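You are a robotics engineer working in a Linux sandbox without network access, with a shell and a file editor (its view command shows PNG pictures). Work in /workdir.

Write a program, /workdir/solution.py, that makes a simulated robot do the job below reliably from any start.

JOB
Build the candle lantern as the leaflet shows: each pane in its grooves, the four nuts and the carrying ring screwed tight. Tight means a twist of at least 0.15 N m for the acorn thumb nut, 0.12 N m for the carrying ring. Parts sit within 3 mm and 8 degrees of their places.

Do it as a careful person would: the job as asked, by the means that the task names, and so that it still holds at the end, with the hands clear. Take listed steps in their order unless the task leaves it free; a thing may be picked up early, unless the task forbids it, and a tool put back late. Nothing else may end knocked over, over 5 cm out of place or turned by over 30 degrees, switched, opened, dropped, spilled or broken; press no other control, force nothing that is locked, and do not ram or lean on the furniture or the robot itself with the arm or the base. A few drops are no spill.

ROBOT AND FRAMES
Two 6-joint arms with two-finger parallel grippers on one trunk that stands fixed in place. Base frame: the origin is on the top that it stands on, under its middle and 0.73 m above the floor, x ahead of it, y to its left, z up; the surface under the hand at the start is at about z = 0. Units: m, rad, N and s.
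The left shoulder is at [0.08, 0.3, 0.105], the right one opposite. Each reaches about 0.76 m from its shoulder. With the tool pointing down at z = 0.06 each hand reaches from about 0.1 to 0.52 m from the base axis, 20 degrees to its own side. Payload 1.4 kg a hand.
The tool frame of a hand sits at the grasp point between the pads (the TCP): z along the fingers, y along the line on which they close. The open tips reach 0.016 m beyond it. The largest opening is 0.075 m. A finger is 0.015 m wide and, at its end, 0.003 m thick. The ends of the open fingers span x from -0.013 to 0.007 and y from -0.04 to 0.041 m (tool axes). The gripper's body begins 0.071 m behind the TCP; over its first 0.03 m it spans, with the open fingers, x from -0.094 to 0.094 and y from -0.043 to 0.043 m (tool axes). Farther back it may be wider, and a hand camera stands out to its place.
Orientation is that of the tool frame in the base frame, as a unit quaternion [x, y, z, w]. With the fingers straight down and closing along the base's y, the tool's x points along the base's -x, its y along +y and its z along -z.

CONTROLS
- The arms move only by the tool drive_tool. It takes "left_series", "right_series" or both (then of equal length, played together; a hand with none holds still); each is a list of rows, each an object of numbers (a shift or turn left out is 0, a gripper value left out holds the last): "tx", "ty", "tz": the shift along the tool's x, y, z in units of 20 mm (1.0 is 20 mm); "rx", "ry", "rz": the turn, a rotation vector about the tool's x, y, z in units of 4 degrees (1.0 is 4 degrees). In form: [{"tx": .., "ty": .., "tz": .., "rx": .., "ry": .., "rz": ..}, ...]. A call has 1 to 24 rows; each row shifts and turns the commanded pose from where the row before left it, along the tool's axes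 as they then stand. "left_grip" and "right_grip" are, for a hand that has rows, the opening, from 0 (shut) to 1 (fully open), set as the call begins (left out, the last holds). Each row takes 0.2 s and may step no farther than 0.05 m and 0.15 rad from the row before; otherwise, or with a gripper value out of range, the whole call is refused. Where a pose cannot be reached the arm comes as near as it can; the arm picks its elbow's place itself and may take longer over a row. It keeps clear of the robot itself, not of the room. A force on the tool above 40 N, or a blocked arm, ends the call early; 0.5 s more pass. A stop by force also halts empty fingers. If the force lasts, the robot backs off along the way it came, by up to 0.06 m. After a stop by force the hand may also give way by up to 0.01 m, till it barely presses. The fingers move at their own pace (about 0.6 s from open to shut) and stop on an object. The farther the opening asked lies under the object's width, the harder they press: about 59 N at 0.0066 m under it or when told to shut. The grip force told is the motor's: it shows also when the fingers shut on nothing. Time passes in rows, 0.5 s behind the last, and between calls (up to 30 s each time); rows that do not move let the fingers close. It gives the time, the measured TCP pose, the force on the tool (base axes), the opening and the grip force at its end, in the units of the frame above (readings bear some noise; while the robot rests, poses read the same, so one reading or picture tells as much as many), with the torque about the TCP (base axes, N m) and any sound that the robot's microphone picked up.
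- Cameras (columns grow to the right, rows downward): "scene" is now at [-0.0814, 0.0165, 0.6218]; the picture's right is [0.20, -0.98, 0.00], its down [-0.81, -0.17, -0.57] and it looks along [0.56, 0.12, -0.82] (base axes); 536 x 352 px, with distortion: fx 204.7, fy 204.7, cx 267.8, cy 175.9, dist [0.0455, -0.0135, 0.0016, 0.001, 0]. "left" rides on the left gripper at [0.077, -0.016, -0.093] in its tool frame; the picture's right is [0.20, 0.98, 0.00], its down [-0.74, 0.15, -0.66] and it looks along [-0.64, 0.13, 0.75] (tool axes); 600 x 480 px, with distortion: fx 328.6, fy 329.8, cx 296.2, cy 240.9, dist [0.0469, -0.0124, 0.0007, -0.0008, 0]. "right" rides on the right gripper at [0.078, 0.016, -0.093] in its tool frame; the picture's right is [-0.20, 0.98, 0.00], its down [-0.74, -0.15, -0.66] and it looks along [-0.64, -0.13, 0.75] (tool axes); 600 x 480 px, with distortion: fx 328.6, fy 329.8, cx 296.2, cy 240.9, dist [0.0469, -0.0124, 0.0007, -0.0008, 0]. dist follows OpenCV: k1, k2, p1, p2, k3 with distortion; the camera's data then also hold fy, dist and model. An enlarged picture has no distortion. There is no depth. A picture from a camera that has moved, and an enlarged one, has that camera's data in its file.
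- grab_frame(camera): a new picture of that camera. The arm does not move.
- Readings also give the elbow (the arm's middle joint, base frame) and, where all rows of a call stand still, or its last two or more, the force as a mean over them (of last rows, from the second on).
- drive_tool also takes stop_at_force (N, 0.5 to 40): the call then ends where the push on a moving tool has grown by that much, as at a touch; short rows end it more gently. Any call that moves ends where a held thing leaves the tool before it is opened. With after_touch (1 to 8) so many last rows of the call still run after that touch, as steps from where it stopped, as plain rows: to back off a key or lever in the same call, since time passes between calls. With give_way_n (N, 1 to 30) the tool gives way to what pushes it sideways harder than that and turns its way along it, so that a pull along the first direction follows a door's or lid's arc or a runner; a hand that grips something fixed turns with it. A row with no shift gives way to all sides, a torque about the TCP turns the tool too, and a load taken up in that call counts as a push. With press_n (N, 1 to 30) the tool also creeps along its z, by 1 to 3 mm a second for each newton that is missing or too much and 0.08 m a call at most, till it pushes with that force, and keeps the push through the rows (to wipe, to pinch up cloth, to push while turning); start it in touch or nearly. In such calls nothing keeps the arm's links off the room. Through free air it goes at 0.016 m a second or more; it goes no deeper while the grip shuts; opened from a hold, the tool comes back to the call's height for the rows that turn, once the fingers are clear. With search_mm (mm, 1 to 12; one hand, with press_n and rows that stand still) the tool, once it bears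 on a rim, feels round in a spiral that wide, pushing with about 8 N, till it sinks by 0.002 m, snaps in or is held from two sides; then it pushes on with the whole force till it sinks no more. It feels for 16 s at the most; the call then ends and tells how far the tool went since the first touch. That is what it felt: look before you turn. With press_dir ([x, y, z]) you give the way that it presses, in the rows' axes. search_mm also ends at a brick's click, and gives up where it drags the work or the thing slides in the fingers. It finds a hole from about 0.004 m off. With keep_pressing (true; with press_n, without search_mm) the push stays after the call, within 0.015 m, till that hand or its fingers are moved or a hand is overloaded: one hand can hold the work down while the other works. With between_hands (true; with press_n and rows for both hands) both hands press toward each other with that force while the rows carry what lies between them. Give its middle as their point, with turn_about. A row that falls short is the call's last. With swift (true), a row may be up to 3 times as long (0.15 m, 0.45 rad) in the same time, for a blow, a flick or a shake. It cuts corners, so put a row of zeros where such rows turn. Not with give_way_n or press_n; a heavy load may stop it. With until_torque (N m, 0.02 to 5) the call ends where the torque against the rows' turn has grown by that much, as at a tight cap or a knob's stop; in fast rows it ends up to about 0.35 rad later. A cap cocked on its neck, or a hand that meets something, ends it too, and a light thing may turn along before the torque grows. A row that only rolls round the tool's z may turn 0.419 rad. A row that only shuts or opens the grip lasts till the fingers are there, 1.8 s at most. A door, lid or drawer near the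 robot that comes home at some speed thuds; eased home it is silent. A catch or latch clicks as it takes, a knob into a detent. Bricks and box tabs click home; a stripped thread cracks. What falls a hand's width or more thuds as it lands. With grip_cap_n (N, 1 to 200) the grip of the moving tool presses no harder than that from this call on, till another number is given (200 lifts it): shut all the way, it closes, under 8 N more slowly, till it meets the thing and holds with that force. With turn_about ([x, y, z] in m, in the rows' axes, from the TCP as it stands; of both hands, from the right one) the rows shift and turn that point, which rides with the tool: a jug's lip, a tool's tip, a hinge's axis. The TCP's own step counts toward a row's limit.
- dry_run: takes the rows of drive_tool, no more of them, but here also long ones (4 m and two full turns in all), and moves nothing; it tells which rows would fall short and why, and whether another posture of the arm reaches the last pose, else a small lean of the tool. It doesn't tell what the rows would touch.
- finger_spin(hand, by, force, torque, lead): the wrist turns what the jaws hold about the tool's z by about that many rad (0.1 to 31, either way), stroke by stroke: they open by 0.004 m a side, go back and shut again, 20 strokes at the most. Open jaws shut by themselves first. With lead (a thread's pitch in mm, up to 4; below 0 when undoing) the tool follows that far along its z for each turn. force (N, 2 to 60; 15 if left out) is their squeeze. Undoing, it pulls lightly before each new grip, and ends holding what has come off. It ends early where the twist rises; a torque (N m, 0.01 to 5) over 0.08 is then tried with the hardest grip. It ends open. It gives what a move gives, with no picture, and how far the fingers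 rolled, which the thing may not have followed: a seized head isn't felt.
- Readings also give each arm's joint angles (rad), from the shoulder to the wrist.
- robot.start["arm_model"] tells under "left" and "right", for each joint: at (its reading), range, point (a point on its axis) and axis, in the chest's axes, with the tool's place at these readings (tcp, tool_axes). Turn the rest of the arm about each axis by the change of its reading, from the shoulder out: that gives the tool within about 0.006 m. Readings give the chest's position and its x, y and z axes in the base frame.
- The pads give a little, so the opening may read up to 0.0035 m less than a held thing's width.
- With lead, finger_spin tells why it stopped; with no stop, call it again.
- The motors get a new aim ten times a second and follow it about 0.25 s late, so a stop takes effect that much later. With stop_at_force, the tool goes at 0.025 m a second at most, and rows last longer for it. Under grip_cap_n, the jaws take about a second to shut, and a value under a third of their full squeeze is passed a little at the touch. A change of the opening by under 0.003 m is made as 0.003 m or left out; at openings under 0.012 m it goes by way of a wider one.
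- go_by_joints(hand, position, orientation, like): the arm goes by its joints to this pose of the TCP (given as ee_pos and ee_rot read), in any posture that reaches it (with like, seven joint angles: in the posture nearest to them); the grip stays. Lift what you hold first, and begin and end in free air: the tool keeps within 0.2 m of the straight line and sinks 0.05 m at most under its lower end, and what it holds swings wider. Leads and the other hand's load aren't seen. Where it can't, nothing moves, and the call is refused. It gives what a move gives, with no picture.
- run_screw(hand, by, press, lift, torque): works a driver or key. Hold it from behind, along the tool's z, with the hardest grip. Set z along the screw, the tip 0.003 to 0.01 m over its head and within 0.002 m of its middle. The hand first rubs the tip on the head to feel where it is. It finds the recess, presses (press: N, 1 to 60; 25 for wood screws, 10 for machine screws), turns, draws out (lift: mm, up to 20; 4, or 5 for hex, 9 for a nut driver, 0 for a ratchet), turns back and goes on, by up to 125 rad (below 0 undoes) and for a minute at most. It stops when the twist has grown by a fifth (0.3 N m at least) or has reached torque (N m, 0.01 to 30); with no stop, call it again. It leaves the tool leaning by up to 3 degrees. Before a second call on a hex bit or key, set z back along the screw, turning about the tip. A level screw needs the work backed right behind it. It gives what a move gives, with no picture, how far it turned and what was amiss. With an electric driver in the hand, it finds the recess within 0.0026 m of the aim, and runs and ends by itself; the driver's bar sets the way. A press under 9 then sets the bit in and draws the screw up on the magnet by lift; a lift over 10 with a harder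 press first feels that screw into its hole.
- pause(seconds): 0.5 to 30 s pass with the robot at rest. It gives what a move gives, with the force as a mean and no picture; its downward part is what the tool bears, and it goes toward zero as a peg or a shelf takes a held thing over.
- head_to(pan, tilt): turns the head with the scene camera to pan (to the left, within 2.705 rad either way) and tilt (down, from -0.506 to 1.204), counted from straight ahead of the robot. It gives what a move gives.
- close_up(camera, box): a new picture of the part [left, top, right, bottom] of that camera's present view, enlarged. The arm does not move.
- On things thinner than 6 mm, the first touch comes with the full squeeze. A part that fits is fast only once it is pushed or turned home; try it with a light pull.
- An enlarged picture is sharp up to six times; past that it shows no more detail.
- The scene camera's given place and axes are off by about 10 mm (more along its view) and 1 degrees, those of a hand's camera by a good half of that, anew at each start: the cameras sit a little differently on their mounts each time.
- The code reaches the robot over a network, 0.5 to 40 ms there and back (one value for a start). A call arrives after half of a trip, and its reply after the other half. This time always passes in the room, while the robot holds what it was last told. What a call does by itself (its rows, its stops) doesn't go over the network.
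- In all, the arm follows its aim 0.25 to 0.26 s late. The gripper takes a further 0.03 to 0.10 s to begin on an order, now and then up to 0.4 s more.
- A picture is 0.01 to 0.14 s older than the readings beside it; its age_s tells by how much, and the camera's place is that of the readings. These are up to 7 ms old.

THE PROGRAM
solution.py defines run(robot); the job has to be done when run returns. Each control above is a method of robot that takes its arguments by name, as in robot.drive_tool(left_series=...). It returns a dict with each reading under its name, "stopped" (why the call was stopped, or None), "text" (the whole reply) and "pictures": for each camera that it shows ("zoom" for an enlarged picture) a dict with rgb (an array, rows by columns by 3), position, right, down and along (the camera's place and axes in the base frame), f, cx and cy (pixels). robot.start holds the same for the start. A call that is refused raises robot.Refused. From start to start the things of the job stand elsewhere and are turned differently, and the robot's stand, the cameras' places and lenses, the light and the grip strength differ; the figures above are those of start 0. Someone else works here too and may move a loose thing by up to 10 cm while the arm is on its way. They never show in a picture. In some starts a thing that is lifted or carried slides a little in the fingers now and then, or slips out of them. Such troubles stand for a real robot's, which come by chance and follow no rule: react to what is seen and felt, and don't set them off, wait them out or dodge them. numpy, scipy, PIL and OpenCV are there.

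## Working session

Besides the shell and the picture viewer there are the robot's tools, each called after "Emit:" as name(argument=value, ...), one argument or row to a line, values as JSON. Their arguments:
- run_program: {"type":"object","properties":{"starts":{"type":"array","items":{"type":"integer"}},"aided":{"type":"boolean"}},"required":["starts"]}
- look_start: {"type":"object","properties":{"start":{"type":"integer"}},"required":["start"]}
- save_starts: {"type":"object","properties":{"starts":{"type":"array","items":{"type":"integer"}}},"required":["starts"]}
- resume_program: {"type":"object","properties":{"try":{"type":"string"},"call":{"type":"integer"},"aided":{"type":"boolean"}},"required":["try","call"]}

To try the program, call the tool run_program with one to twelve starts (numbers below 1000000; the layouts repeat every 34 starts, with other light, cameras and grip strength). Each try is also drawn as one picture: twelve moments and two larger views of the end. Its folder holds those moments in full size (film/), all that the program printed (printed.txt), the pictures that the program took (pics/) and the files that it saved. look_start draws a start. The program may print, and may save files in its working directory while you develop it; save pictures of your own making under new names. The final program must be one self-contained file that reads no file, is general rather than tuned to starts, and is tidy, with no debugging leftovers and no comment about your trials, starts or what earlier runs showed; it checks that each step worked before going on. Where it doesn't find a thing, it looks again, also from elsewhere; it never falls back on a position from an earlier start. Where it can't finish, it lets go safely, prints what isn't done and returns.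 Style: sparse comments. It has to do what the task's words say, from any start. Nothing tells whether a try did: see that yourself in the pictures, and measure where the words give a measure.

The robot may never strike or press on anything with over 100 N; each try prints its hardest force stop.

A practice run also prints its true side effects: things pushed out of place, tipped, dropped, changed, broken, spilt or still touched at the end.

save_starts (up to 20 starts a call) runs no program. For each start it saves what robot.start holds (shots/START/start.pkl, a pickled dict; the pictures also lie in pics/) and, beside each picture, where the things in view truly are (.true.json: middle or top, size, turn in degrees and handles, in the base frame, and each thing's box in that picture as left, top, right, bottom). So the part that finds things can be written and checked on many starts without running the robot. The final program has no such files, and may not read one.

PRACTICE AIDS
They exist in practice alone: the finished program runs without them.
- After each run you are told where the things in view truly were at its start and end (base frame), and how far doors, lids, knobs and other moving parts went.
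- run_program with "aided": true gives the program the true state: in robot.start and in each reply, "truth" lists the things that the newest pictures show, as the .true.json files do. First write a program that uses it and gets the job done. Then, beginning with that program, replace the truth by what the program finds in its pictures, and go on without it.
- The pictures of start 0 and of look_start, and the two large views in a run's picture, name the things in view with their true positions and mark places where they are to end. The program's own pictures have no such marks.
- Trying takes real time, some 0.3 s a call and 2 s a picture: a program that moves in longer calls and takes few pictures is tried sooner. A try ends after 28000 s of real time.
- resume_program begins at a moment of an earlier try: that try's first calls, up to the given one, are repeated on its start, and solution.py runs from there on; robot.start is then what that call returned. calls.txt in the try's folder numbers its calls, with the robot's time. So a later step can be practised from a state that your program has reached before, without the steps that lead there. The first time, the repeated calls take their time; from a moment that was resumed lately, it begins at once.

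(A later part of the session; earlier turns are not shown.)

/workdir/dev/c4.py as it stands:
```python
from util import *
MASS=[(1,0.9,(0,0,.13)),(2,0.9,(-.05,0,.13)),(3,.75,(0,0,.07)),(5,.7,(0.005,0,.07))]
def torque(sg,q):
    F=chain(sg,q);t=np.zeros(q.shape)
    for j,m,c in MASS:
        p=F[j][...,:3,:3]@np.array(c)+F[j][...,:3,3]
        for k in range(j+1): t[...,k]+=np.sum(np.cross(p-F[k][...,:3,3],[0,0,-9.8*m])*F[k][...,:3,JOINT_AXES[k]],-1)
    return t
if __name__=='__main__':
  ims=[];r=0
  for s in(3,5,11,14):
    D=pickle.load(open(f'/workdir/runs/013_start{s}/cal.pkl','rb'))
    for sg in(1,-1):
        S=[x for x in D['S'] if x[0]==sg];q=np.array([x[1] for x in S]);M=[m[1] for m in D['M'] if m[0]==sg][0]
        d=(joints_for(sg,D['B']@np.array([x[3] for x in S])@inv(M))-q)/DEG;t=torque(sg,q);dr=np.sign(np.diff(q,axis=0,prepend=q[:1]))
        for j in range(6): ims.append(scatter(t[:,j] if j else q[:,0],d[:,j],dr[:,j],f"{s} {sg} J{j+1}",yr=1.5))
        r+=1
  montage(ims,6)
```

```bash
cd /workdir && cat dev/c6.py; tail -25 runs/035_start10/solution.py; python3 dev/c6.py 2>&1 | tail -30 | cut -c1-200; head -c 1500 runs/035_start10/calls.txt | head -5 | cut -c1-200
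```

```text
from util import *
from c4 import torque
import glob
DS=[]
for f in sorted(glob.glob('/workdir/runs/013_*/cal.pkl')):
    D=pickle.load(open(f,'rb'))
    for sg in(1,-1):
        S=[x for x in D['S'] if x[0]==sg];m=[m for m in D['M'] if m[0]==sg][0]
        DS.append(dict(n=f.split('/')[-2][9:]+'LR'[sg<0],sg=sg,q=np.array([x[1] for x in S]),seen=np.array([x[3] for x in S]),W=np.array([x[4] for x in S]),Mf=m[1],Wf=m[2],M=D['mount'][sg],B=D['B']))
out=pickle.load(open('/tmp/cal.pkl','rb'))
for d in('006_start6','006_start1'):
  for sg in(1,-1):
    D=[o for o in out if o['d']==d and o['sg']==sg and o['Q']>.7];M=D[0]['M']
    DS.append(dict(n=d[9:]+'LR'[sg<0],sg=sg,q=joints_for(sg,np.array([o['told'] for o in D])@inv(M)),seen=inv(D[0]['base'])@np.array([o['cam'] for o in D]),W=np.array([Calibration.weight(o['A'],spread(.4,.4,.5,.08,.08,.08)) for o in D]),Mf=D[0]['Mf'],Wf=Calibration.weight(D[0]['Af'],spread(.2,.2,.5,.1,.1,.1)),M=M,B=D[0]['base']))
def fit(D,extra):
    S=dict(o=np.array([1,1,1,2.5,2.5,2.5])*DEG,m=spread(3.5,3.5,7,.5,.5,.5),w=spread(.4,.4,.1,.01,.01,.4));S.update(extra);keys=list(S);sig=np.concatenate([S[k] for k in keys])
    q=D['q'];sg=D['sg'];tq=torque(sg,q);dr=np.sign(np.diff(q,axis=0,prepend=q[:1]))
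    def miss(x):
        P=lambda k:(x*sig)[:,None,6*keys.index(k):6*keys.index(k)+6] if k in keys else np.zeros((len(x),1,6))
        qq=q+P('o')+P('s')*tq+P('l')*dr+P('g')*q+P('n')*np.tanh(tq/np.array([1,.3,.3,.05,.03,.005]))+P('c')*np.sin(q)+P('e')*np.cos(q)+P('c2')*np.sin(2*q)+P('e2')*np.cos(2*q)
        T=SHOULDER[sg]@from_twist(P('b'))
        for k in range(6): T=T@turn(JOINT_AXES[k],qq[...,k])@LINKS[k]@from_twist(P('k%d'%k))
        M=D['M']@from_twist(P('m'));e=to_twist(inv(D['B']@from_twist(P('w'))@D['seen'])@T@M)
        return np.concatenate([(D['W']@e[...,None])[...,0],to_twist(inv(D['Mf'])@M)@D['Wf'].T],1)
    x=np.zeros(len(sig))
    for tol in(100,20,8,8,8):
        m=miss(x+np.r_[np.zeros((1,len(x))),1e-3*np.eye(len(x))]);w=1/np.sqrt(1+(m[0]**2).sum(1,keepdims=True)/tol**2)
        J=((m[1:]-m[0])*w*1e3).reshape(len(x),-1);H=J@J.T+np.eye(len(x));x=x-np.linalg.solve(H,J@(m[0]*w).ravel()+x)
    m=miss(x[None])[0];return (64*np.log(1+(m**2).sum(1)/64)).sum()+x@x+np.linalg.slogdet(H)[1],dict(zip(keys,(x*sig).reshape(-1,6))),norm(m)
f6=lambda v:np.full(6,v*DEG)
sag=np.array([0,.002,.003,.012,.02,0.1]);lk={'k%d'%k:spread(.7,.7,.7,.25,.25,.25) for k in range(5)}
if __name__=='__main__':
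  print(' '*12,[D['n'] for D in DS])
  for name,e in dict(plain={},sag=dict(s=sag),lash=dict(l=f6(.2)),sgn=dict(n=f6(.4)),gain=dict(g=f6(1)),harm=dict(c=f6(1),e=f6(1)),harm2=dict(c2=f6(.5),e2=f6(.5)),base=dict(b=spread(5,5,3,.6,.6,.6)),bpos=dict(b=spread(8,8,.1,.01,.01,.01)),btilt=dict(b=spread(.1,.1,.1,1,1,.01)),links=lk,blinks=dict(b=spread(5,5,3,.6,.6,.6),**lk),bsag=dict(s=sag,b=spread(5,5,3,.6,.6,.6)),bharm=dict(c=f6(1),e=f6(1),b=spread(5,5,3,.6,.6,.6))).items():
    c=np.array([fit(D,e)[0] for D in DS]);print(f'{name:8s}',int(c.sum()),c.astype(int))
        with open(f"F{NLOG[0] + 1:04d}.pkl", "wb") as f: _P(f).dump((views, groups, free, list(others)))
    _fit_init(s, views, groups, free, others, *a, **kw)
Fit.__init__ = _dumping
def load_fit(path):
    with open(path, "rb") as f: return _U(f).load()


@guarded
def run(robot):
    b = Bench(robot); rng = np.random.default_rng(0); b.clear_the_view()
    L, R = b.arms; data = []
    def rows(arm, qs):
        poses = np.r_[[arm.hand.pose], chain(arm.side, qs)[-1]]
        return [dict(zip(ROW_KEYS, (t / ROW_UNITS).tolist())) for t in to_twist(inv(poses[:-1]) @ poses[1:])]
    b.travel(R, np.array([0.7, 0, 1.3, 1.2, 0, 0]))
    while len(data) < 500:
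        x, y, z, h, tilt = rng.uniform((0.0, -0.35, 0.0, -3.14, -0.3), (0.36, 0.35, 0.03, 3.14, 1.0))
        way = above(shift(x, y, z) @ tool(h, tilt), np.linspace(0.12, 0, 13))
        qr = joints_for(-1, way)
        if slack(-1, qr).min() < 0.05 or abs(np.diff(qr, axis=0)).max() > 0.5: continue
        t = np.linspace(0, 1, 12)[1:, None]
        try: r = robot.r.dry_run(right_series=rows(R, np.r_[R.q + t * (qr[0] - R.q), qr]))
        except robot.Refused as e: say("refused", e); continue
        data.append((L.q, qr, r["text"]))
    pickle.dump(data, open("dry.pkl", "wb"))
             ['11L', '11R', '14L', '14R', '3L', '3R', '5L', '5R', '6L', '6R', '1L', '1R']
plain    4703 [ 276  296  350  442  428 1011  299  351  390  310  249  296]
sag      4267 [274 267 302 406 410 881 292 278 302 316 242 292]
lash     4681 [278 288 351 436 399 996 287 364 375 333 262 305]
sgn      4311 [275 292 290 395 416 831 302 308 345 320 236 296]
gain     4319 [285 274 306 391 409 905 302 292 280 313 247 308]
harm     4315 [285 278 300 394 407 891 307 296 279 308 251 314]
harm2    4286 [279 280 300 398 397 876 306 294 282 306 251 311]
base     3226 [245 214 310 331 190 609 199 281 211 233 190 208]
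bpos     3906 [279 215 325 402 374 605 305 328 240 302 226 300]
btilt    4023 [ 246  299  353  377  232 1016  196  314  327  248  208  201]
links    3959 [256 264 320 363 285 947 230 290 264 268 218 247]
blinks   3200 [248 214 297 319 197 600 202 277 197 234 195 216]
bsag     3086 [252 215 254 328 196 573 198 235 197 223 195 216]
bharm    3235 [263 232 262 338 215 580 214 250 208 232 200 237]
1 5.5 s drive_tool
2 6.4 s drive_tool
3 11.7 s drive_tool
4 12.5 s drive_tool
5 13.6 s head_to
```

```bash
cd /workdir && wc -l src/*.py dev/*.py && cat build.sh && cat tools/fake.sh
```

```text
   144 src/10_geom.py
   248 src/20_shapes.py
   299 src/30_vision.py
    38 src/35_kin.py
   279 src/40_arm.py
   165 src/50_detect.py
   230 src/60_bench.py
   323 src/70_handle.py
   187 src/75_fit.py
   103 src/77_screw.py
   144 src/78_site.py
   118 src/80_job.py
     4 dev/b1.py
    23 dev/b2.py
    23 dev/b3.py
    31 dev/c1.py
    33 dev/c2.py
    33 dev/c3.py
    18 dev/c4.py
     7 dev/c5.py
    35 dev/c6.py
    26 dev/d0.py
    21 dev/d1.py
    13 dev/d2.py
     8 dev/d3.py
    36 dev/e1.py
    17 dev/e2.py
    17 dev/e3.py
    10 dev/f1.py
    56 dev/f2.py
    91 dev/fake.py
    11 dev/h1.py
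     9 dev/h2.py
    12 dev/h3.py
    22 dev/lay.py
    74 dev/log.py
    23 dev/p1.py
    39 dev/p2.py
    10 dev/p3.py
    19 dev/p4.py
    17 dev/p5.py
    22 dev/p6.py
    33 dev/p7.py
    15 dev/p8.py
    17 dev/p9.py
    18 dev/r1.py
     6 dev/r2.py
     7 dev/r3.py
     8 dev/r4.py
    32 dev/r5.py
    25 dev/t1.py
    18 dev/t2.py
    51 dev/util.py
    13 dev/v1.py
    14 dev/v2.py
    13 dev/v3.py
  3308 total
#!/bin/bash
cd /workdir; python3 - "$@" <<'PY'
import sys,glob
t='\n\n'.join(open(f).read().rstrip('\n')+'\n' for f in sorted(glob.glob('src/*.py')))
open('lib.py','w').write(t)
open('solution.py','w').write(t+''.join('\n\n'+open(f).read() for f in sys.argv[1:]))
PY
python3 -m py_compile solution.py
#!/bin/bash
# fake.sh starts... : kinematic dry runs on two CPUs
cd /workdir; a=();b=();i=0; for s in "$@"; do if ((i%2)); then a+=($s); else b+=($s); fi; i=$((i+1)); done
(timeout 570 python3 dev/fake.py ${a[@]} > /tmp/f1.txt 2>&1 & timeout 570 python3 dev/fake.py ${b[@]} > /tmp/f2.txt 2>&1; wait); cat /tmp/f1.txt /tmp/f2.txt | cut -c1-${CUT:-700}
```

```bash
cd /workdir && cat src/35_kin.py src/60_bench.py
```

```text
# -------------------------------------------------------------- kinematics

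JOINT_AXES = Z, Y, Y, Y, X, Z
LINKS = shift(0.02), shift(z=0.2641), shift(-0.06, 0, 0.245), shift(z=0.0741), np.eye(4), shift(0.044, 0, 0.1662)
SHOULDER = {side: shift(0.06, 0.3 * side, 0.105) for side in (1, -1)}
LIMITS = {side: np.array([sorted((-3.019 * side, 2.583 * side)), (-1.536, 2.059), (0.035, 3.054), (-1.536, 1.536),
                          (-1.536, 1.536), (-2.059, 2.059)]).T for side in (1, -1)}


def chain(side, q):
    """The frames of the six joints and of the tool."""
    T, frames = SHOULDER[side], []
    for k, (axis, link) in enumerate(zip(JOINT_AXES, LINKS)):
        frames.append(T @ turn(axis, q[..., k]))
        T = frames[-1] @ link
    return frames + [T]


def joints_for(side, T):
    """Joint angles for tool poses; a pose beyond reach gets a stretched elbow."""
    wrist = (T @ inv(LINKS[5]))[..., :3, 3] - SHOULDER[side][:3, 3]
    q1 = np.arctan2(wrist[..., 1], wrist[..., 0])
    M = turn(Z, -q1) @ T
    pitch = (np.arctan2(M[..., 0, 2], M[..., 2, 2]) + 1) % (2 * PI) - 1
    out = np.hypot(wrist[..., 0], wrist[..., 1]) - 0.02 - 0.0741 * np.sin(pitch)
    up = wrist[..., 2] - 0.0741 * np.cos(pitch)
    a, b = 0.2641, np.hypot(0.06, 0.245)
    bend = np.arccos(np.clip((out ** 2 + up ** 2 - a * a - b * b) / (2 * a * b), -1, 1))
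    q2 = np.arctan2(out, up) - np.arctan2(b * np.sin(bend), a + b * np.cos(bend))
    q3 = bend + np.arctan2(0.06, 0.245)
    return np.stack([q1, q2, q3, pitch - q2 - q3, -np.arcsin(np.clip(M[..., 1, 2], -1, 1)),
                     np.arctan2(M[..., 1, 0], M[..., 1, 1])], -1)


def slack(side, q):
    """How far the joints are from their limits and the arm from being stretched or leaning far back."""
    low, high = LIMITS[side]
    return np.minimum(np.minimum(q - low, high - q).min(-1), np.minimum(q[..., 2] - 0.6, q[..., 1] + 0.85))
# ------------------------------------------------------------ moving about

PARKED = np.array([2.2, 0.3, 1.2, 0.9, 0, 0])
WAITING = np.array([0.2, -0.1, 1.3, 1.3, 0, 0])
NUDGES = np.array([(0.02, 0, 0.02), (-0.01, 0.017, 0.02), (-0.01, -0.017, 0.02)])
LEVERS = np.array([0.5, 0.5, 0.45, 0.28, 0.2, 0.12])


def above(T, height):
    return shift(z=height) @ T


def cloud_of(frames):
    return np.vstack([apply(f.pose, f.shape.cloud) for f in frames])


def sampled(corners, step=0.012):
    """Joint angles along a path with these corners, and how far along it each lies."""
    length = np.r_[0, np.cumsum(norm(np.diff(corners, axis=0) * LEVERS) + 1e-9)]
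    at = np.union1d(np.arange(0, length[-1], step), length)
    return np.column_stack([np.interp(at, length, column) for column in np.transpose(corners)]), at


class Bench:
    """The robot and what it knows of the things around it."""

    def __init__(self, robot):
        self.robot = robot
        self.left, self.right = self.arms = Arm(robot, "left", 1), Arm(robot, "right", -1)
        self.head = Camera(robot, "scene", Frame("scene camera"))
        self.mast = Frame("mast", shape=MAST)
        self.base, self.things = None, []
        self.calibration, self.watching = None, False
        self.variety = 0
        self.rng = np.random.default_rng(1)

    def other(self, arm):
        return self.right if arm is self.left else self.left

    def bodies(self):
        return self.things + [self.mast] + [b for arm in self.arms for b in arm.bodies + [arm.pedestal]]

    def obstacles(self, arm, ignore=(), with_other=True):
        other = self.other(arm)
        frames = [f for f in self.things if f not in ignore and f is not arm.load] + [self.mast]
        return np.r_[cloud_of(frames + (other.bodies if with_other else [])), apply(other.pedestal.pose, FENCE.cloud)]

    def route(self, arm, goal, gap):
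        points = self.obstacles(arm)
        load = arm.load and (arm.load.shape, inv(arm.hand.pose) @ arm.load.pose)
        room = np.minimum(arm.clearance(np.array([arm.q, goal]), points, gap, load), FAR)
        first, last = room - 0.3 * abs(room)
        count = 400
        share = np.sort(self.rng.uniform(-0.2, 1.2, (count, 2, 1)).clip(0, 1), 1)
        size = self.rng.uniform(0.1, 1, (count, 1, 1))
        detour = size * ([0, -0.5, -0.5, 0.3, 0, 0] + 0.35 * self.rng.normal(size=(count, 1, 6)))
        vias = arm.q + share * (goal - arm.q) + detour * self.rng.uniform(0.6, 1.4, (count, 2, 6))
        vias = vias[(slack(arm.side, vias) > 0.03).all(1)]
        paths = [np.array([arm.q, goal])] + sorted((np.r_[[arm.q], v, [goal]] for v in vias), key=lambda p: sampled(p, 9)[1][-1])
        for corners in paths:
            path, at = sampled(corners)
            needed = np.min([first + 0.12 * at, last + 0.12 * (at[-1] - at), 0.019 + 0 * at], 0) - 0.001
            if all((arm.clearance(path[k], points, gap, load) > needed[k]).all() for k in (slice(0, None, 6), slice(None))):
                return path
        return None

    def travel(self, arm, goal, gap=None, right_of_way=True):
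        """Goes to these joint angles on a path that keeps clear of everything."""
        if norm((goal - arm.q) * LEVERS) < 0.002 and gap is None:
            return
        arm.fix = np.eye(4)
        arm.update(arm.q)
        width = max(arm.gap, gap or 0)
        path, other = self.route(arm, goal, width), self.other(arm)
        if path is None and right_of_way and not self.is_parked(other):
            self.travel(other, self.parking(other), right_of_way=False)
            path = self.route(arm, goal, width)
        if path is None:
            raise Trouble(f"the {arm.name} arm finds no free way")
        arm.lag = np.zeros(6)
        stopped = arm.play(path[1:], 0.7 if arm.load else 1.0, gap=gap)
        if stopped:
            raise Trouble(f"the {arm.name} arm was stopped on its way: {stopped}")

    @staticmethod
    def parking(arm):
        return (WAITING if arm.load else PARKED) * [arm.side, 1, 1, 1, 1, 1]

    def is_parked(self, arm):
        return abs(arm.q - self.parking(arm)).max() < 0.1

    def park(self, arm):
        if not self.is_parked(arm):
            self.travel(arm, self.parking(arm))

    def clear_the_view(self):
        """Leaves the start pose upward, before anything is known of the table."""
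        for arm in self.arms:
            t = np.linspace(0, 1, 21)[1:]
            place = flat(*arm.hand.pose[:2, 3], arm.q[0], arm.hand.pose[2, 3])
            tilt = turn(Y, -30 * DEG * np.clip(1.15 * t - 0.15, 0, 1))
            rising = arm.joints(above(place, (0.24 - place[2, 3]) * t) @ tilt @ inv(place) @ arm.hand.pose)
            arm.play(np.r_[rising, sampled([rising[-1], self.parking(arm)])[0]])
            self.park(arm)
        self.robot.head_to(pan=0.0, tilt=1.05)
        self.head.frame.T = self.head.take().told

    def panorama(self, focal=600):
        """The table as the scene camera sees it, joined from enlarged pictures."""
        whole = self.head.take()
        uv = np.clip(whole.project(WORKSPACE), 0, whole.size)
        low, high, tile = uv.min(0), uv.max(0), whole.size * whole.f[0] / focal * 1.1
        counts = np.ceil((high - low - 6) / (tile - 6)).astype(int)
        first = np.floor((low - whole.centre) / whole.f * focal)
        size = np.ceil((high - low) / whole.f * focal).astype(int)
        rgb = np.zeros((size[1], size[0], 3), np.uint8)
        for corner in np.column_stack(grid(*map(np.linspace, low, high - tile, counts))):
            view = self.head.take(np.r_[corner, corner + tile])
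            scale = focal / view.f[0]
            matrix = np.c_[scale * np.eye(2), -scale * view.centre - first]
            (u0, v0), (u1, v1) = corner.astype(int), (corner + tile).astype(int)
            gain = np.median(whole.rgb[v0:v1, u0:u1], (0, 1)) / np.median(view.rgb, (0, 1))
            evened = np.clip(view.rgb * gain, 0, 255).astype(np.uint8)
            covered = cv2.warpAffine(np.full(evened.shape[:2], 255, np.uint8), matrix, size) == 255
            rgb[covered] = cv2.warpAffine(evened, matrix, size)[covered]
        axes = dict(zip(("right", "down", "along", "position"), view.told[:3].T))
        return View(dict(rgb=rgb, f=focal, cx=-first[0], cy=-first[1], **axes), self.head.frame)

    def vantages(self, arm, point, distances, count=2500):
        """Joint angles at which the hand camera sees the point past the fingertips."""
        offset = point - SHOULDER[arm.side][:3, 3]
        heading = np.arctan2(offset[1], offset[0]) + self.rng.uniform(-1.5, 1.5, count)
        poses = tool(heading, self.rng.uniform(-0.2, 1.7, count)) @ turn(Z, self.rng.uniform(-0.9, 0.9, count))
        camera = poses @ arm.camera.frame.T
        ray = camera[:, :3, :3] @ unit(np.array([0, -0.33, 1]))
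        poses[:, :3, 3] = point - ray * self.rng.uniform(*distances, (count, 1)) - camera[:, :3, 3]
        q = arm.joints(poses)
        return q[slack(arm.side, q) > 0.08]

    def find_mount(self, arm, view):
        fit = Fit([view], [arm.fingers], {arm.camera.frame: ARM_ERRORS[18:] * 1.3})
        if fit.quality(*arm.fingers) < 0.6:
            fit.undo()
            return False
        self.calibration.add_mount(arm, fit.information(view, *arm.fingers))
        return True

    def sight_base(self, arm, doubt):
        """Fits a picture of the base and adds it to the calibration."""
        points = apply(self.base.pose, self.base.shape.corners)
        view = arm.camera.look(points) if arm else self.head.look(points)
        if arm:
            free = {arm.hand: doubt * spread(3, 3, 3, 0.8, 0.8, 0.8)}
        else:
            free = {self.head.frame: HEAD_ERRORS}
        fit = Fit([view], [[self.base]], free, self.bodies())
        good = fit.quality(self.base) > 0.55
        log("sight", arm and arm.name, fit.quality(self.base), fit.x, fit=fit, keep=not good)
        if good:
            self.calibration.add(arm, fit.information(view, self.base))
        fit.undo()
        self.misses = self.calibration.solve()
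        return good

    def calibrate(self, arm, wanted=8):
        q = self.vantages(arm, apply(self.base.pose, [0, 0, 0.05]), (0.24, 0.36))
        hands = arm.frames(q)[-1]
        eyes = (hands @ arm.camera.frame.T)[:, :3, 3]
        q = q[(eyes[:, 2] > 0.12) & (hands[:, 2, 3] > 0.08) & (hands[:, 0, 3] < 0.5) & (q[:, 1] > -0.6)]
        q = q[arm.clearance(q, np.vstack([self.obstacles(arm) + d for d in NUDGES])) > 0.022]
        chosen, seen = [q[np.argmin(norm(q - np.median(q, 0)))]], 0
        while len(chosen) < wanted + 3:
            chosen.append(q[np.argmax(cdist(q * [1.5, 1.3, 1, 1, 1.2, 0.7], np.multiply(chosen, [1.5, 1.3, 1, 1, 1.2, 0.7])).min(1))])
        spare, chosen = chosen[wanted:], chosen[:wanted]
        while seen < wanted and chosen:
            k = np.argmin(norm((np.array(chosen) - arm.q) * LEVERS)) if seen else 0
            self.travel(arm, chosen.pop(k))
            if self.sight_base(arm, (4, 2.5, 2, 1.5)[min(seen, 3)]):
                seen += 1
            elif spare:
                chosen.append(spare.pop())
        if seen < 5:
            raise Trouble(f"the {arm.name} camera does not see the base")

    def loose(self, name):
        return [f for f in self.things if f.name == name and (f.parent is None or f.parent.name == "rack")]

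    def seated(self, name):
        return [f for f in self.things if f.name == name and f.parent is self.base]

    def survey(self):
        """Finds the base and everything that is neither built in nor held."""
        for arm in self.arms:
            self.park(arm)
        slots = [SLOTS[np.argmin([norm((slot - f.T)[:3, 3]) for slot in SLOTS])] for f in self.loose("pane") if f.parent]
        racks = self.loose("rack")
        self.things = [f for f in self.things if f.parent is not None and f.parent.name != "rack"]
        lantern = [f for f in self.things if f.parent is self.base]
        finder = Finder(self.panorama(), [f for f in self.bodies() if f not in lantern])
        self.things += finder.find_leaflet() + [self.find_base(finder, lantern)]
        self.things += (finder.find_rack(slots if racks else SLOTS) if slots or not racks else []) or racks
        for name, count in COUNTS.items():
            missing = count - sum(f.name == name for f in self.things)
            if missing > 0:
                self.things += finder.find(name, missing)
        log("survey", {name: len(self.loose(name)) for name in COUNTS})

    def find_base(self, finder, lantern):
        view = finder.view
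        if self.base is None:
            found = finder.find("base", 1)
            if not found:
                raise Trouble("the lantern base is nowhere to be seen")
            self.base = found[0]
            Fit([view], [found], {self.head.frame: HEAD_ERRORS, self.base: freedom(self.base, 3, 2)})
            return self.base
        base, before = self.base, self.base.T
        for k in range(2):
            places = [before] if k == 0 else [T @ turn(Z, a) for _, T in finder.guesses(base.shape, turn(Z, RESTS["base"][1]), 2)
                                              for a in degrees(0, 270, 90)]
            rated = []
            for base.T in places:
                quality = finder.confirm([base] + lantern, {base: freedom(base, 3, 2)})
                rated.append((quality - 0.03 * abs(wrap(yaw_of(base.T) - yaw_of(before))), base.T))
            quality, base.T = max(rated, key=lambda item: item[0], default=(0, before))
            if quality > 0.6:
                finder.known += [base] + lantern
                return base
        base.T = before
        raise Trouble("the lantern is nowhere to be seen")
```

```bash
cd /workdir && cat src/70_handle.py
```

```text
# ---------------------------------------------------------- handling parts

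HOVER = 0.045
HAND_DOUBT = spread(0.8, 0.8, 0.8, 0.17, 0.17, 0.17)
STILL = np.eye(4)[None]
ROUND = turn(Z, degrees(0, 345, 15))
FOUR_WAYS = ROUND[::6]
TWO_WAYS = ROUND[::12]


class Hold:
    """The ways to hold one kind of part: poses of the tool in the part's frame."""

    def __init__(self, grips, symmetry, width, gap, force, play):
        self.grips, self.symmetry = grips.reshape(-1, 4, 4), symmetry.reshape(-1, 4, 4)
        self.width, self.gap, self.force, self.play = width * MM, gap * MM, force, play


def pinch(heights, tilts, depth, offsets=(0,)):
    """Tool poses that put the point at each height of the part this far beyond the TCP (mm)."""
    height, tilt, offset = grid(heights, tilts, offsets)
    return shift(offset * MM, 0, height * MM) @ tool(0, tilt) @ shift(z=-depth * MM)


def hoop_pinch(tilts):
    return shift(z=HOOP_AT) @ pinch([0], tilts, 3) @ shift(0.004)


def either_end(length):
    return np.array([np.eye(4), shift(z=length) @ turn(X, PI)])


USUAL_PLAY = spread(1.5, 0.4, 1.5, 0.7, 2, 0.7)
HOLDS = {
    "socket": Hold(pinch([30.5], degrees(0, 50, 5), 8), ROUND, 42, 52, 25, USUAL_PLAY),
    "candle": Hold(pinch([54], degrees(0, 60, 5), 5), ROUND, 35, 46, 25, USUAL_PLAY),
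    "post": Hold(FOUR_WAYS[:, None] @ pinch([98, 113], degrees(-112, 112, 8), 10),
                 turn(Z, PI / 4) @ either_end(POST_LENGTH) @ turn(Z, -PI / 4), 20, 32, 50, spread(1, 0.3, 1, 0.5, 1.5, 0.5)),
    "pane": Hold(pinch([100, 110], degrees(-50, 55, 5), 2, [0, 15]), TWO_WAYS[:, None] @ either_end(PANE_HEIGHT),
                 3, 18, 59, spread(1.5, 0.3, 1.5, 0.5, 1.5, 0.7)),
    "roof": Hold(ROUND[:6, None] @ pinch([59.5], degrees(0, 50, 5), 0), FOUR_WAYS, 40, 54, 59, spread(1.5, 0.4, 1.5, 0.7, 3, 0.7)),
    "nut": Hold(pinch([15], degrees(0, 50, 5), 7), ROUND, 22, 32, 20, USUAL_PLAY),
    "ring": Hold(hoop_pinch(degrees(0, 55, 5)), TWO_WAYS, 9, 24, 30, USUAL_PLAY),
}
PASSED_BY_HAND = "post", "pane"


def stacked(poses, top, step=0.015):
    """The poses on the way up from each pose."""
    return above(poses[..., None, :, :], np.linspace(0, top, int(top / step) + 2))


def backed(poses, distance):
    return poses @ shift(z=-distance)


def tool_ways(name, poses, top, turns):
    """For each pose of a part and each grip, the tool's poses on the way up and through the turns."""
    tools = poses[:, None, None] @ turns @ HOLDS[name].grips[:, None]
    return stacked(tools, top, 0.025).reshape(tools.shape[:2] + (-1, 4, 4))


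def downward(ways):
    return ways[..., 0, 2, 2] < -np.cos(57 * DEG)


def comfort(side, q):
    """How comfortably the joints follow each way: below 0.2 not at all, 1 well."""
    score = np.minimum(slack(side, q).min(-1) / 0.3, 1.5)
    return np.where(abs(np.diff(q, axis=-2)).max((-1, -2)) > 1, -1, score)


class Choice:
    """For each grip of a part: how easy it is for an arm at the best of some poses, and that pose."""

    def __init__(self, arm, ease, poses):
        self.arm, self.ease, self.poses = arm, ease.max(0), poses[ease.argmax(0)]


def common_grip(firsts, lasts):
    """The ease, the choices and the grip with which one arm best does both."""
    plans = []
    for first, last in zip(firsts, lasts):
        ease = np.minimum(np.minimum(first.ease, last.ease), 1) + 0.05 * last.ease * (first.ease > 0.2)
        plans.append((ease.max(), first, last, ease.argmax()))
    return max(plans, key=lambda plan: plan[0])


class Handler(Bench):
    """Picks parts up, passes them on and sets them down."""

    def ease(self, arm, ways, gap, ignore):
        """The comfort of each way, lowered where room is short."""
        q = arm.joints(ways)
        score = comfort(arm.side, q)
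        good = score > 0.2
        score[~good] = 0
        if good.any():
            room = arm.clearance(q[good].reshape(-1, 6), self.obstacles(arm, ignore, False), gap, headroom=0.008)
            room = room.reshape(good.sum(), -1).min(1) / 0.012
            score[good] = 0.9 * np.minimum(score[good], room) + 0.05 * (score[good] + room)
        return score

    def choices(self, part, poses, top=HOVER, turns=STILL):
        """The choice of each arm for moving the part up from these poses and through these turns."""
        ways, choices = tool_ways(part.name, poses, top, turns), []
        for arm in self.arms:
            ease = np.zeros(ways.shape[:2])
            ease[downward(ways)] = self.ease(arm, ways[downward(ways)], HOLDS[part.name].gap, [part])
            choices.append(Choice(arm, ease * (1 - self.variety * self.rng.random(ease.shape) * (ease > 0.4)), poses))
        return choices

    def locate(self, arm, part, doubt):
        """Finds a part anew with the hand's camera; the doubt about its place is in mm."""
        points, holder = cloud_of([part]), self.other(arm)
        views = [arm.camera.look(np.vstack([points + 3 * doubt * MM * d for d in np.r_[np.eye(3), -np.eye(3)]]))]
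        free = {holder.grasp: HOLDS[part.name].play} if holder.load is part else {part: freedom(part, doubt, 3)}
        if holder.load is part and doubt > 3:
            views.append(holder.camera.look(points))
        fit = Fit(views, [[part]], {**free, arm.hand: doubt * HAND_DOUBT}, self.bodies())
        log("locate", part.name, fit.quality(part), *map(mmdeg, (fit.x * fit.sigmas).reshape(-1, 6)), fit=fit)
        if fit.quality(part, view=views[0]) < 0.55:
            fit.undo()
            raise Lost(f"the {part.name} is not where it was")
        arm.trust()
        return views[0]

    def reach(self, arm, goal, gap=None):
        """Travels to a tool pose, sending the other arm away if it is near."""
        other = self.other(arm)
        if not other.load and norm(cloud_of(other.bodies) - goal[:3, 3]).min() < 0.3:
            self.park(other)
        self.travel(arm, arm.joints(goal), gap)

    def approach(self, arm, part, grip, gap, away=above):
        """Brings the open fingers around the part by sight; tells whether they got there."""
        self.reach(arm, away(part.pose @ grip, HOVER), gap)
        for doubt in (4, 2):
            self.locate(arm, part, doubt)
            arm.settle(away(part.pose @ grip, 0.028), 0.0015)
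        arm.settle(part.pose @ grip, 0.0012, 2)
        log("at grip", mmdeg(to_twist(inv(part.pose @ grip) @ arm.hand.pose)))
        return norm((part.pose @ grip - arm.hand.pose)[:3, 3]) < 0.005

    def pick(self, arm, part, grip, away=above):
        if not (self.approach(arm, part, grip, HOLDS[part.name].gap, away) and self.close_on(arm, part)):
            arm.grip(HOLDS[part.name].gap)
            arm.glide(away(arm.commanded, HOVER))
            raise Lost(f"the fingers missed the {part.name}")

    def close_on(self, arm, part):
        hold = HOLDS[part.name]
        arm.grip(0, hold.force)
        log("gripped", part.name, arm.gap * 1000, arm.squeeze)
        if not max(hold.width - 0.005, 0.0008) < arm.gap < hold.width + 0.002:
            return False
        part.attach(arm.grasp)
        part.T = shift(y=-apply(part.T, part.shape.core)[Y]) @ part.T
        arm.load, arm.held_gap = part, arm.gap
        return True

    def let_go(self, arm):
        arm.grip(HOLDS[arm.unload().name].gap)

    def rise(self, arm, height, pace=0.4):
        """Goes straight up as far as the arm can, by this height at most."""
        way = stacked(arm.commanded, height, 0.005)
        way = way[np.cumprod(slack(arm.side, arm.joints(way)) > 0.03, dtype=bool)]
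        if len(way) > 1:
            arm.follow(way, pace)

    def take(self, choice, k, part):
        """Picks up a resting part with the k-th grip, tilting it on the way up if the wrist needs that."""
        arm = choice.arm
        if arm.load is not part:
            part.put(choice.poses[k])
            self.pick(arm, part, HOLDS[part.name].grips[k])
            heights, leans = np.linspace(0, 0.14, 29), DEG * np.array([0, 10, -10, 20, -20, 30, -30])
            ways = above(arm.commanded, heights) @ turn(Y, np.outer(leans, ramp(heights, HOVER, heights[-1])))
            good = self.ease(arm, ways[:, 10::2], arm.gap, ()) > 0.201
            if good.any():
                arm.follow(ways[good.argmax()], 0.4)
            else:
                self.rise(arm, heights[-1])
        return arm

    def free_spots(self, part, taken):
        """Places on the table where the part keeps well away from everything, and from these points."""
        spots = table_grid(0.025)
        spots = spots[(abs(spots[:, X] - 0.31) < 0.2) & (abs(spots[:, Y]) < 0.46)]
        others = [f for f in self.things if f is not part] + [self.mast] + [arm.pedestal for arm in self.arms]
        points = np.r_[cloud_of(others)[::3], taken]
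        room = (cdist(spots[:, :2], points[:, :2]) - 0.3 * np.minimum(points[:, Z], 0.15)).min(1)
        size = norm((apply(part.pose, part.shape.corners) - apply(part.pose, part.shape.core))[:, :2]).max()
        return spots[room > min(size + 0.03, np.sort(room)[-10])]

    def relocate(self, part, least=0.2, lasts=None, taken=np.zeros((0, 3))):
        """Moves a part to a free spot from where it can go on to one of the last choices, if that is easy enough."""
        hold, spots, options = HOLDS[part.name], self.free_spots(part, taken), []
        for first in self.beginnings(part):
            for k in np.argsort(-first.ease)[:min(3, np.sum(first.ease > least))]:
                rest = RESTS[part.name][0] if first.arm.load is part else first.poses[k]
                rest = shift(*-apply(rest, part.shape.core)[:2]) @ rest
                x, y, _ = self.rng.choice(spots, 200).T
                poses = flat(x, y, self.rng.uniform(-PI, PI, len(x))) @ rest
                ease = self.ease(first.arm, stacked(poses @ hold.grips[k], HOVER, 0.025), hold.gap, [part])
                rating = np.minimum(ease, min(first.ease[k], 1)) - 0.6 * norm((poses[:, :2, 3] - (0.3, 0)) * (1, 0.5))
                options += [(rating[i], first, k, poses[i]) for i in np.argsort(-rating)[:8] if ease[i] > least]
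        best, plan = least, None
        for _, first, k, pose in sorted(options, key=lambda option: -option[0])[:16]:
            onward = common_grip(self.choices(part, pose @ hold.symmetry), lasts)[0] if lasts else 1
            if onward > best:
                best, plan = onward, (first, k, pose)
            if plan and best > (0.8 * min(1, max(last.ease.max() for last in lasts)) if lasts else 0):
                break
        log("relocate", part.name, best, plan and plan[2][:2, 3])
        if plan:
            first, k, pose = plan
            self.set_down(self.take(first, k, part), pose)
        return plan is not None

    def set_down(self, arm, pose):
        part = arm.load
        self.reach(arm, self.hand_for(arm, above(pose, HOVER)))
        arm.settle(self.hand_for(arm, above(pose, 0.008)), 0.001)
        arm.glide(self.hand_for(arm, above(pose, -0.002)), 0.1)
        self.let_go(arm)
        part.put(pose)
        self.rise(arm, HOVER)

    def meeting(self, giver, part, grip, wishes):
        """The best way to pass on a part held with this grip: rating, giver's pose, symmetry and taker's grip."""
        taker, hold = self.other(giver), HOLDS[part.name]
        way, k = grid(np.arange(len(hold.symmetry)), np.flatnonzero(wishes > 0.2))
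        grips = inv(grip) @ hold.symmetry[way] @ hold.grips[k]
        points = np.vstack([apply(T, shape.cloud) for T, shape, _ in gripper(giver.side, np.eye(4), hold.gap)])
        room = np.min([shape.nearest(T, points) for T, shape, _ in gripper(taker.side, grips, hold.gap)], 0)
        worth = np.minimum(np.minimum(wishes[k], 1), (room - 0.006) / 0.012)
        best = np.argsort(-worth - 0.2 * self.rng.random(len(k)))[:min(30, np.sum(worth > 0.2))]
        x, y, z, pitch, yaw, roll = self.rng.uniform((0.22, -0.15, 0.2, 0.6, -1.2, -1.7), (0.48, 0.15, 0.42, 2.9, 1.2, 1.7), (1200, 6)).T
        hands = flat(x, y, np.arctan2(y - 0.3 * giver.side, x - 0.06), z) @ turn(Y, pitch) @ turn(X, yaw) @ turn(Z, roll)
        ease = np.minimum(*(slack(giver.side, giver.joints(backed(hands, d))) for d in (0, HOVER))) / 0.3
        hands, ease = hands[ease > 0.5], ease[ease > 0.5, None]
        for d in (0, HOVER):
            ease = np.minimum(ease, slack(taker.side, joints_for(taker.side, backed(hands[:, None] @ grips[best], d))) / 0.4)
        rating = np.minimum(ease, worth[best]) + 0.1 * (np.minimum(ease, 1.5) + worth[best] - 2)
        things = cloud_of([f for f in self.things if f is not part] + [self.mast])
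        for i, j in zip(*np.unravel_index(np.argsort(-rating, None)[:min(40, np.sum(rating > 0.15))], rating.shape)):
            q = giver.joints(backed(hands[i], np.array([0, HOVER])))
            links = np.vstack([apply(giver.frames(q[0])[n], shape.cloud) for n, shape in ARM_LINKS.items()])
            others = taker.joints(backed(hands[i] @ grips[best[j]], np.array([0, HOVER])))
            if (giver.clearance(q, things, hold.gap, (part.shape, inv(grip))).min() > 0.02
                    and taker.clearance(others, np.r_[things, links], hold.gap).min() > 0.02):
                return rating[i, j], hands[i], hold.symmetry[way[best[j]]], k[best[j]]
        return 0, None, None, None

    def passes(self, part, firsts, lasts):
        """The best plan with one or two hand-overs: rating, first choice and grip, meetings and last choice."""
        hold, best = HOLDS[part.name], (0,)
        outward = np.clip(-hold.grips[:, 2, 2] / 0.7, 0, 1)
        tries = [(min(a.ease[k], b.ease.max(), 1) * (0.5 if a.arm is b.arm else 1), a, k, b)
                 for a in firsts for b in lasts for k in np.flatnonzero(a.ease > 0.2)]
        tries.sort(key=lambda t: -t[0] - 0.3 * outward[t[2]] - 3 * hold.grips[t[2], 2, 3])
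        for limit, first, k, last in tries[:30]:
            if 0.75 * limit < best[0]:
                continue
            arm, grip, meetings = first.arm, k, []
            for wishes in [outward, last.ease][first.arm is not last.arm:]:
                rating, *meeting, grip = self.meeting(arm, part, hold.grips[grip], wishes)
                limit, arm = min(limit, rating), self.other(arm)
                if limit <= best[0]:
                    break
                meetings.append((*meeting, grip))
            else:
                best = limit, first, k, meetings, last
        return best

    def hand_over(self, giver, hand, way, k):
        taker, part = self.other(giver), giver.load
        self.reach(giver, hand)
        part.T = part.T @ way
        self.pick(taker, part, HOLDS[part.name].grips[k], backed)
        self.let_go(giver)
        giver.glide(backed(giver.commanded, HOVER), 0.5)
        return taker

    def beginnings(self, part):
        """The choice of each arm for picking the part up; a part that is in hand stays as it is."""
        hold = HOLDS[part.name]
        if part.parent not in [arm.grasp for arm in self.arms]:
            return self.choices(part, part.pose @ hold.symmetry)
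        off = norm(to_twist(part.parent.T @ part.T @ hold.symmetry[:, None] @ hold.grips) * REACH)
        way = off.min(1).argmin()
        part.T = part.T @ hold.symmetry[way]
        return [Choice(arm, 1.0 * (off[[way]] == off.min()) * (arm.load is part), STILL) for arm in self.arms]

    def fetch(self, part, seats, top, turns=STILL):
        """Brings the part to this height over one of its seats, which are given in the base's frame."""
        firsts = self.beginnings(part)
        lasts = self.choices(part, self.base.pose @ seats, top, turns)
        ease, first, last, k = common_grip(firsts, lasts)
        possible = min(max(c.ease.max() for c in choices) for choices in (firsts, lasts))
        log("plan", part.name, ease, first.arm.name, [c.ease.max().round(2) for c in firsts + lasts])
        meetings = []
        if ease < 0.5 * min(possible, 1) and part.name in PASSED_BY_HAND:
            plan = self.passes(part, firsts, lasts)
            log("passes", plan[0])
            if plan[0] > max(ease, 0):
                ease, first, k, meetings, last = plan
        elif ease < 0.5 * min(possible, 1) and self.relocate(part, max(1.3 * ease, 0.2), lasts):
            return self.fetch(part, seats, top, turns)
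        if ease < 0.2:
            raise Trouble(f"no arm can bring the {part.name} to its place")
        arm = self.take(first, k, part)
        for hand, way, k in meetings:
            arm = self.hand_over(arm, hand, way, k)
        seat = inv(self.base.pose) @ last.poses[k]
        self.reach(arm, self.hand_for(arm, self.base.pose @ above(seat, top)))
        return arm, seat

    def hand_for(self, arm, pose):
        """The tool pose that puts the held part at this pose."""
        return pose @ inv(arm.grasp.T @ arm.load.T)
```

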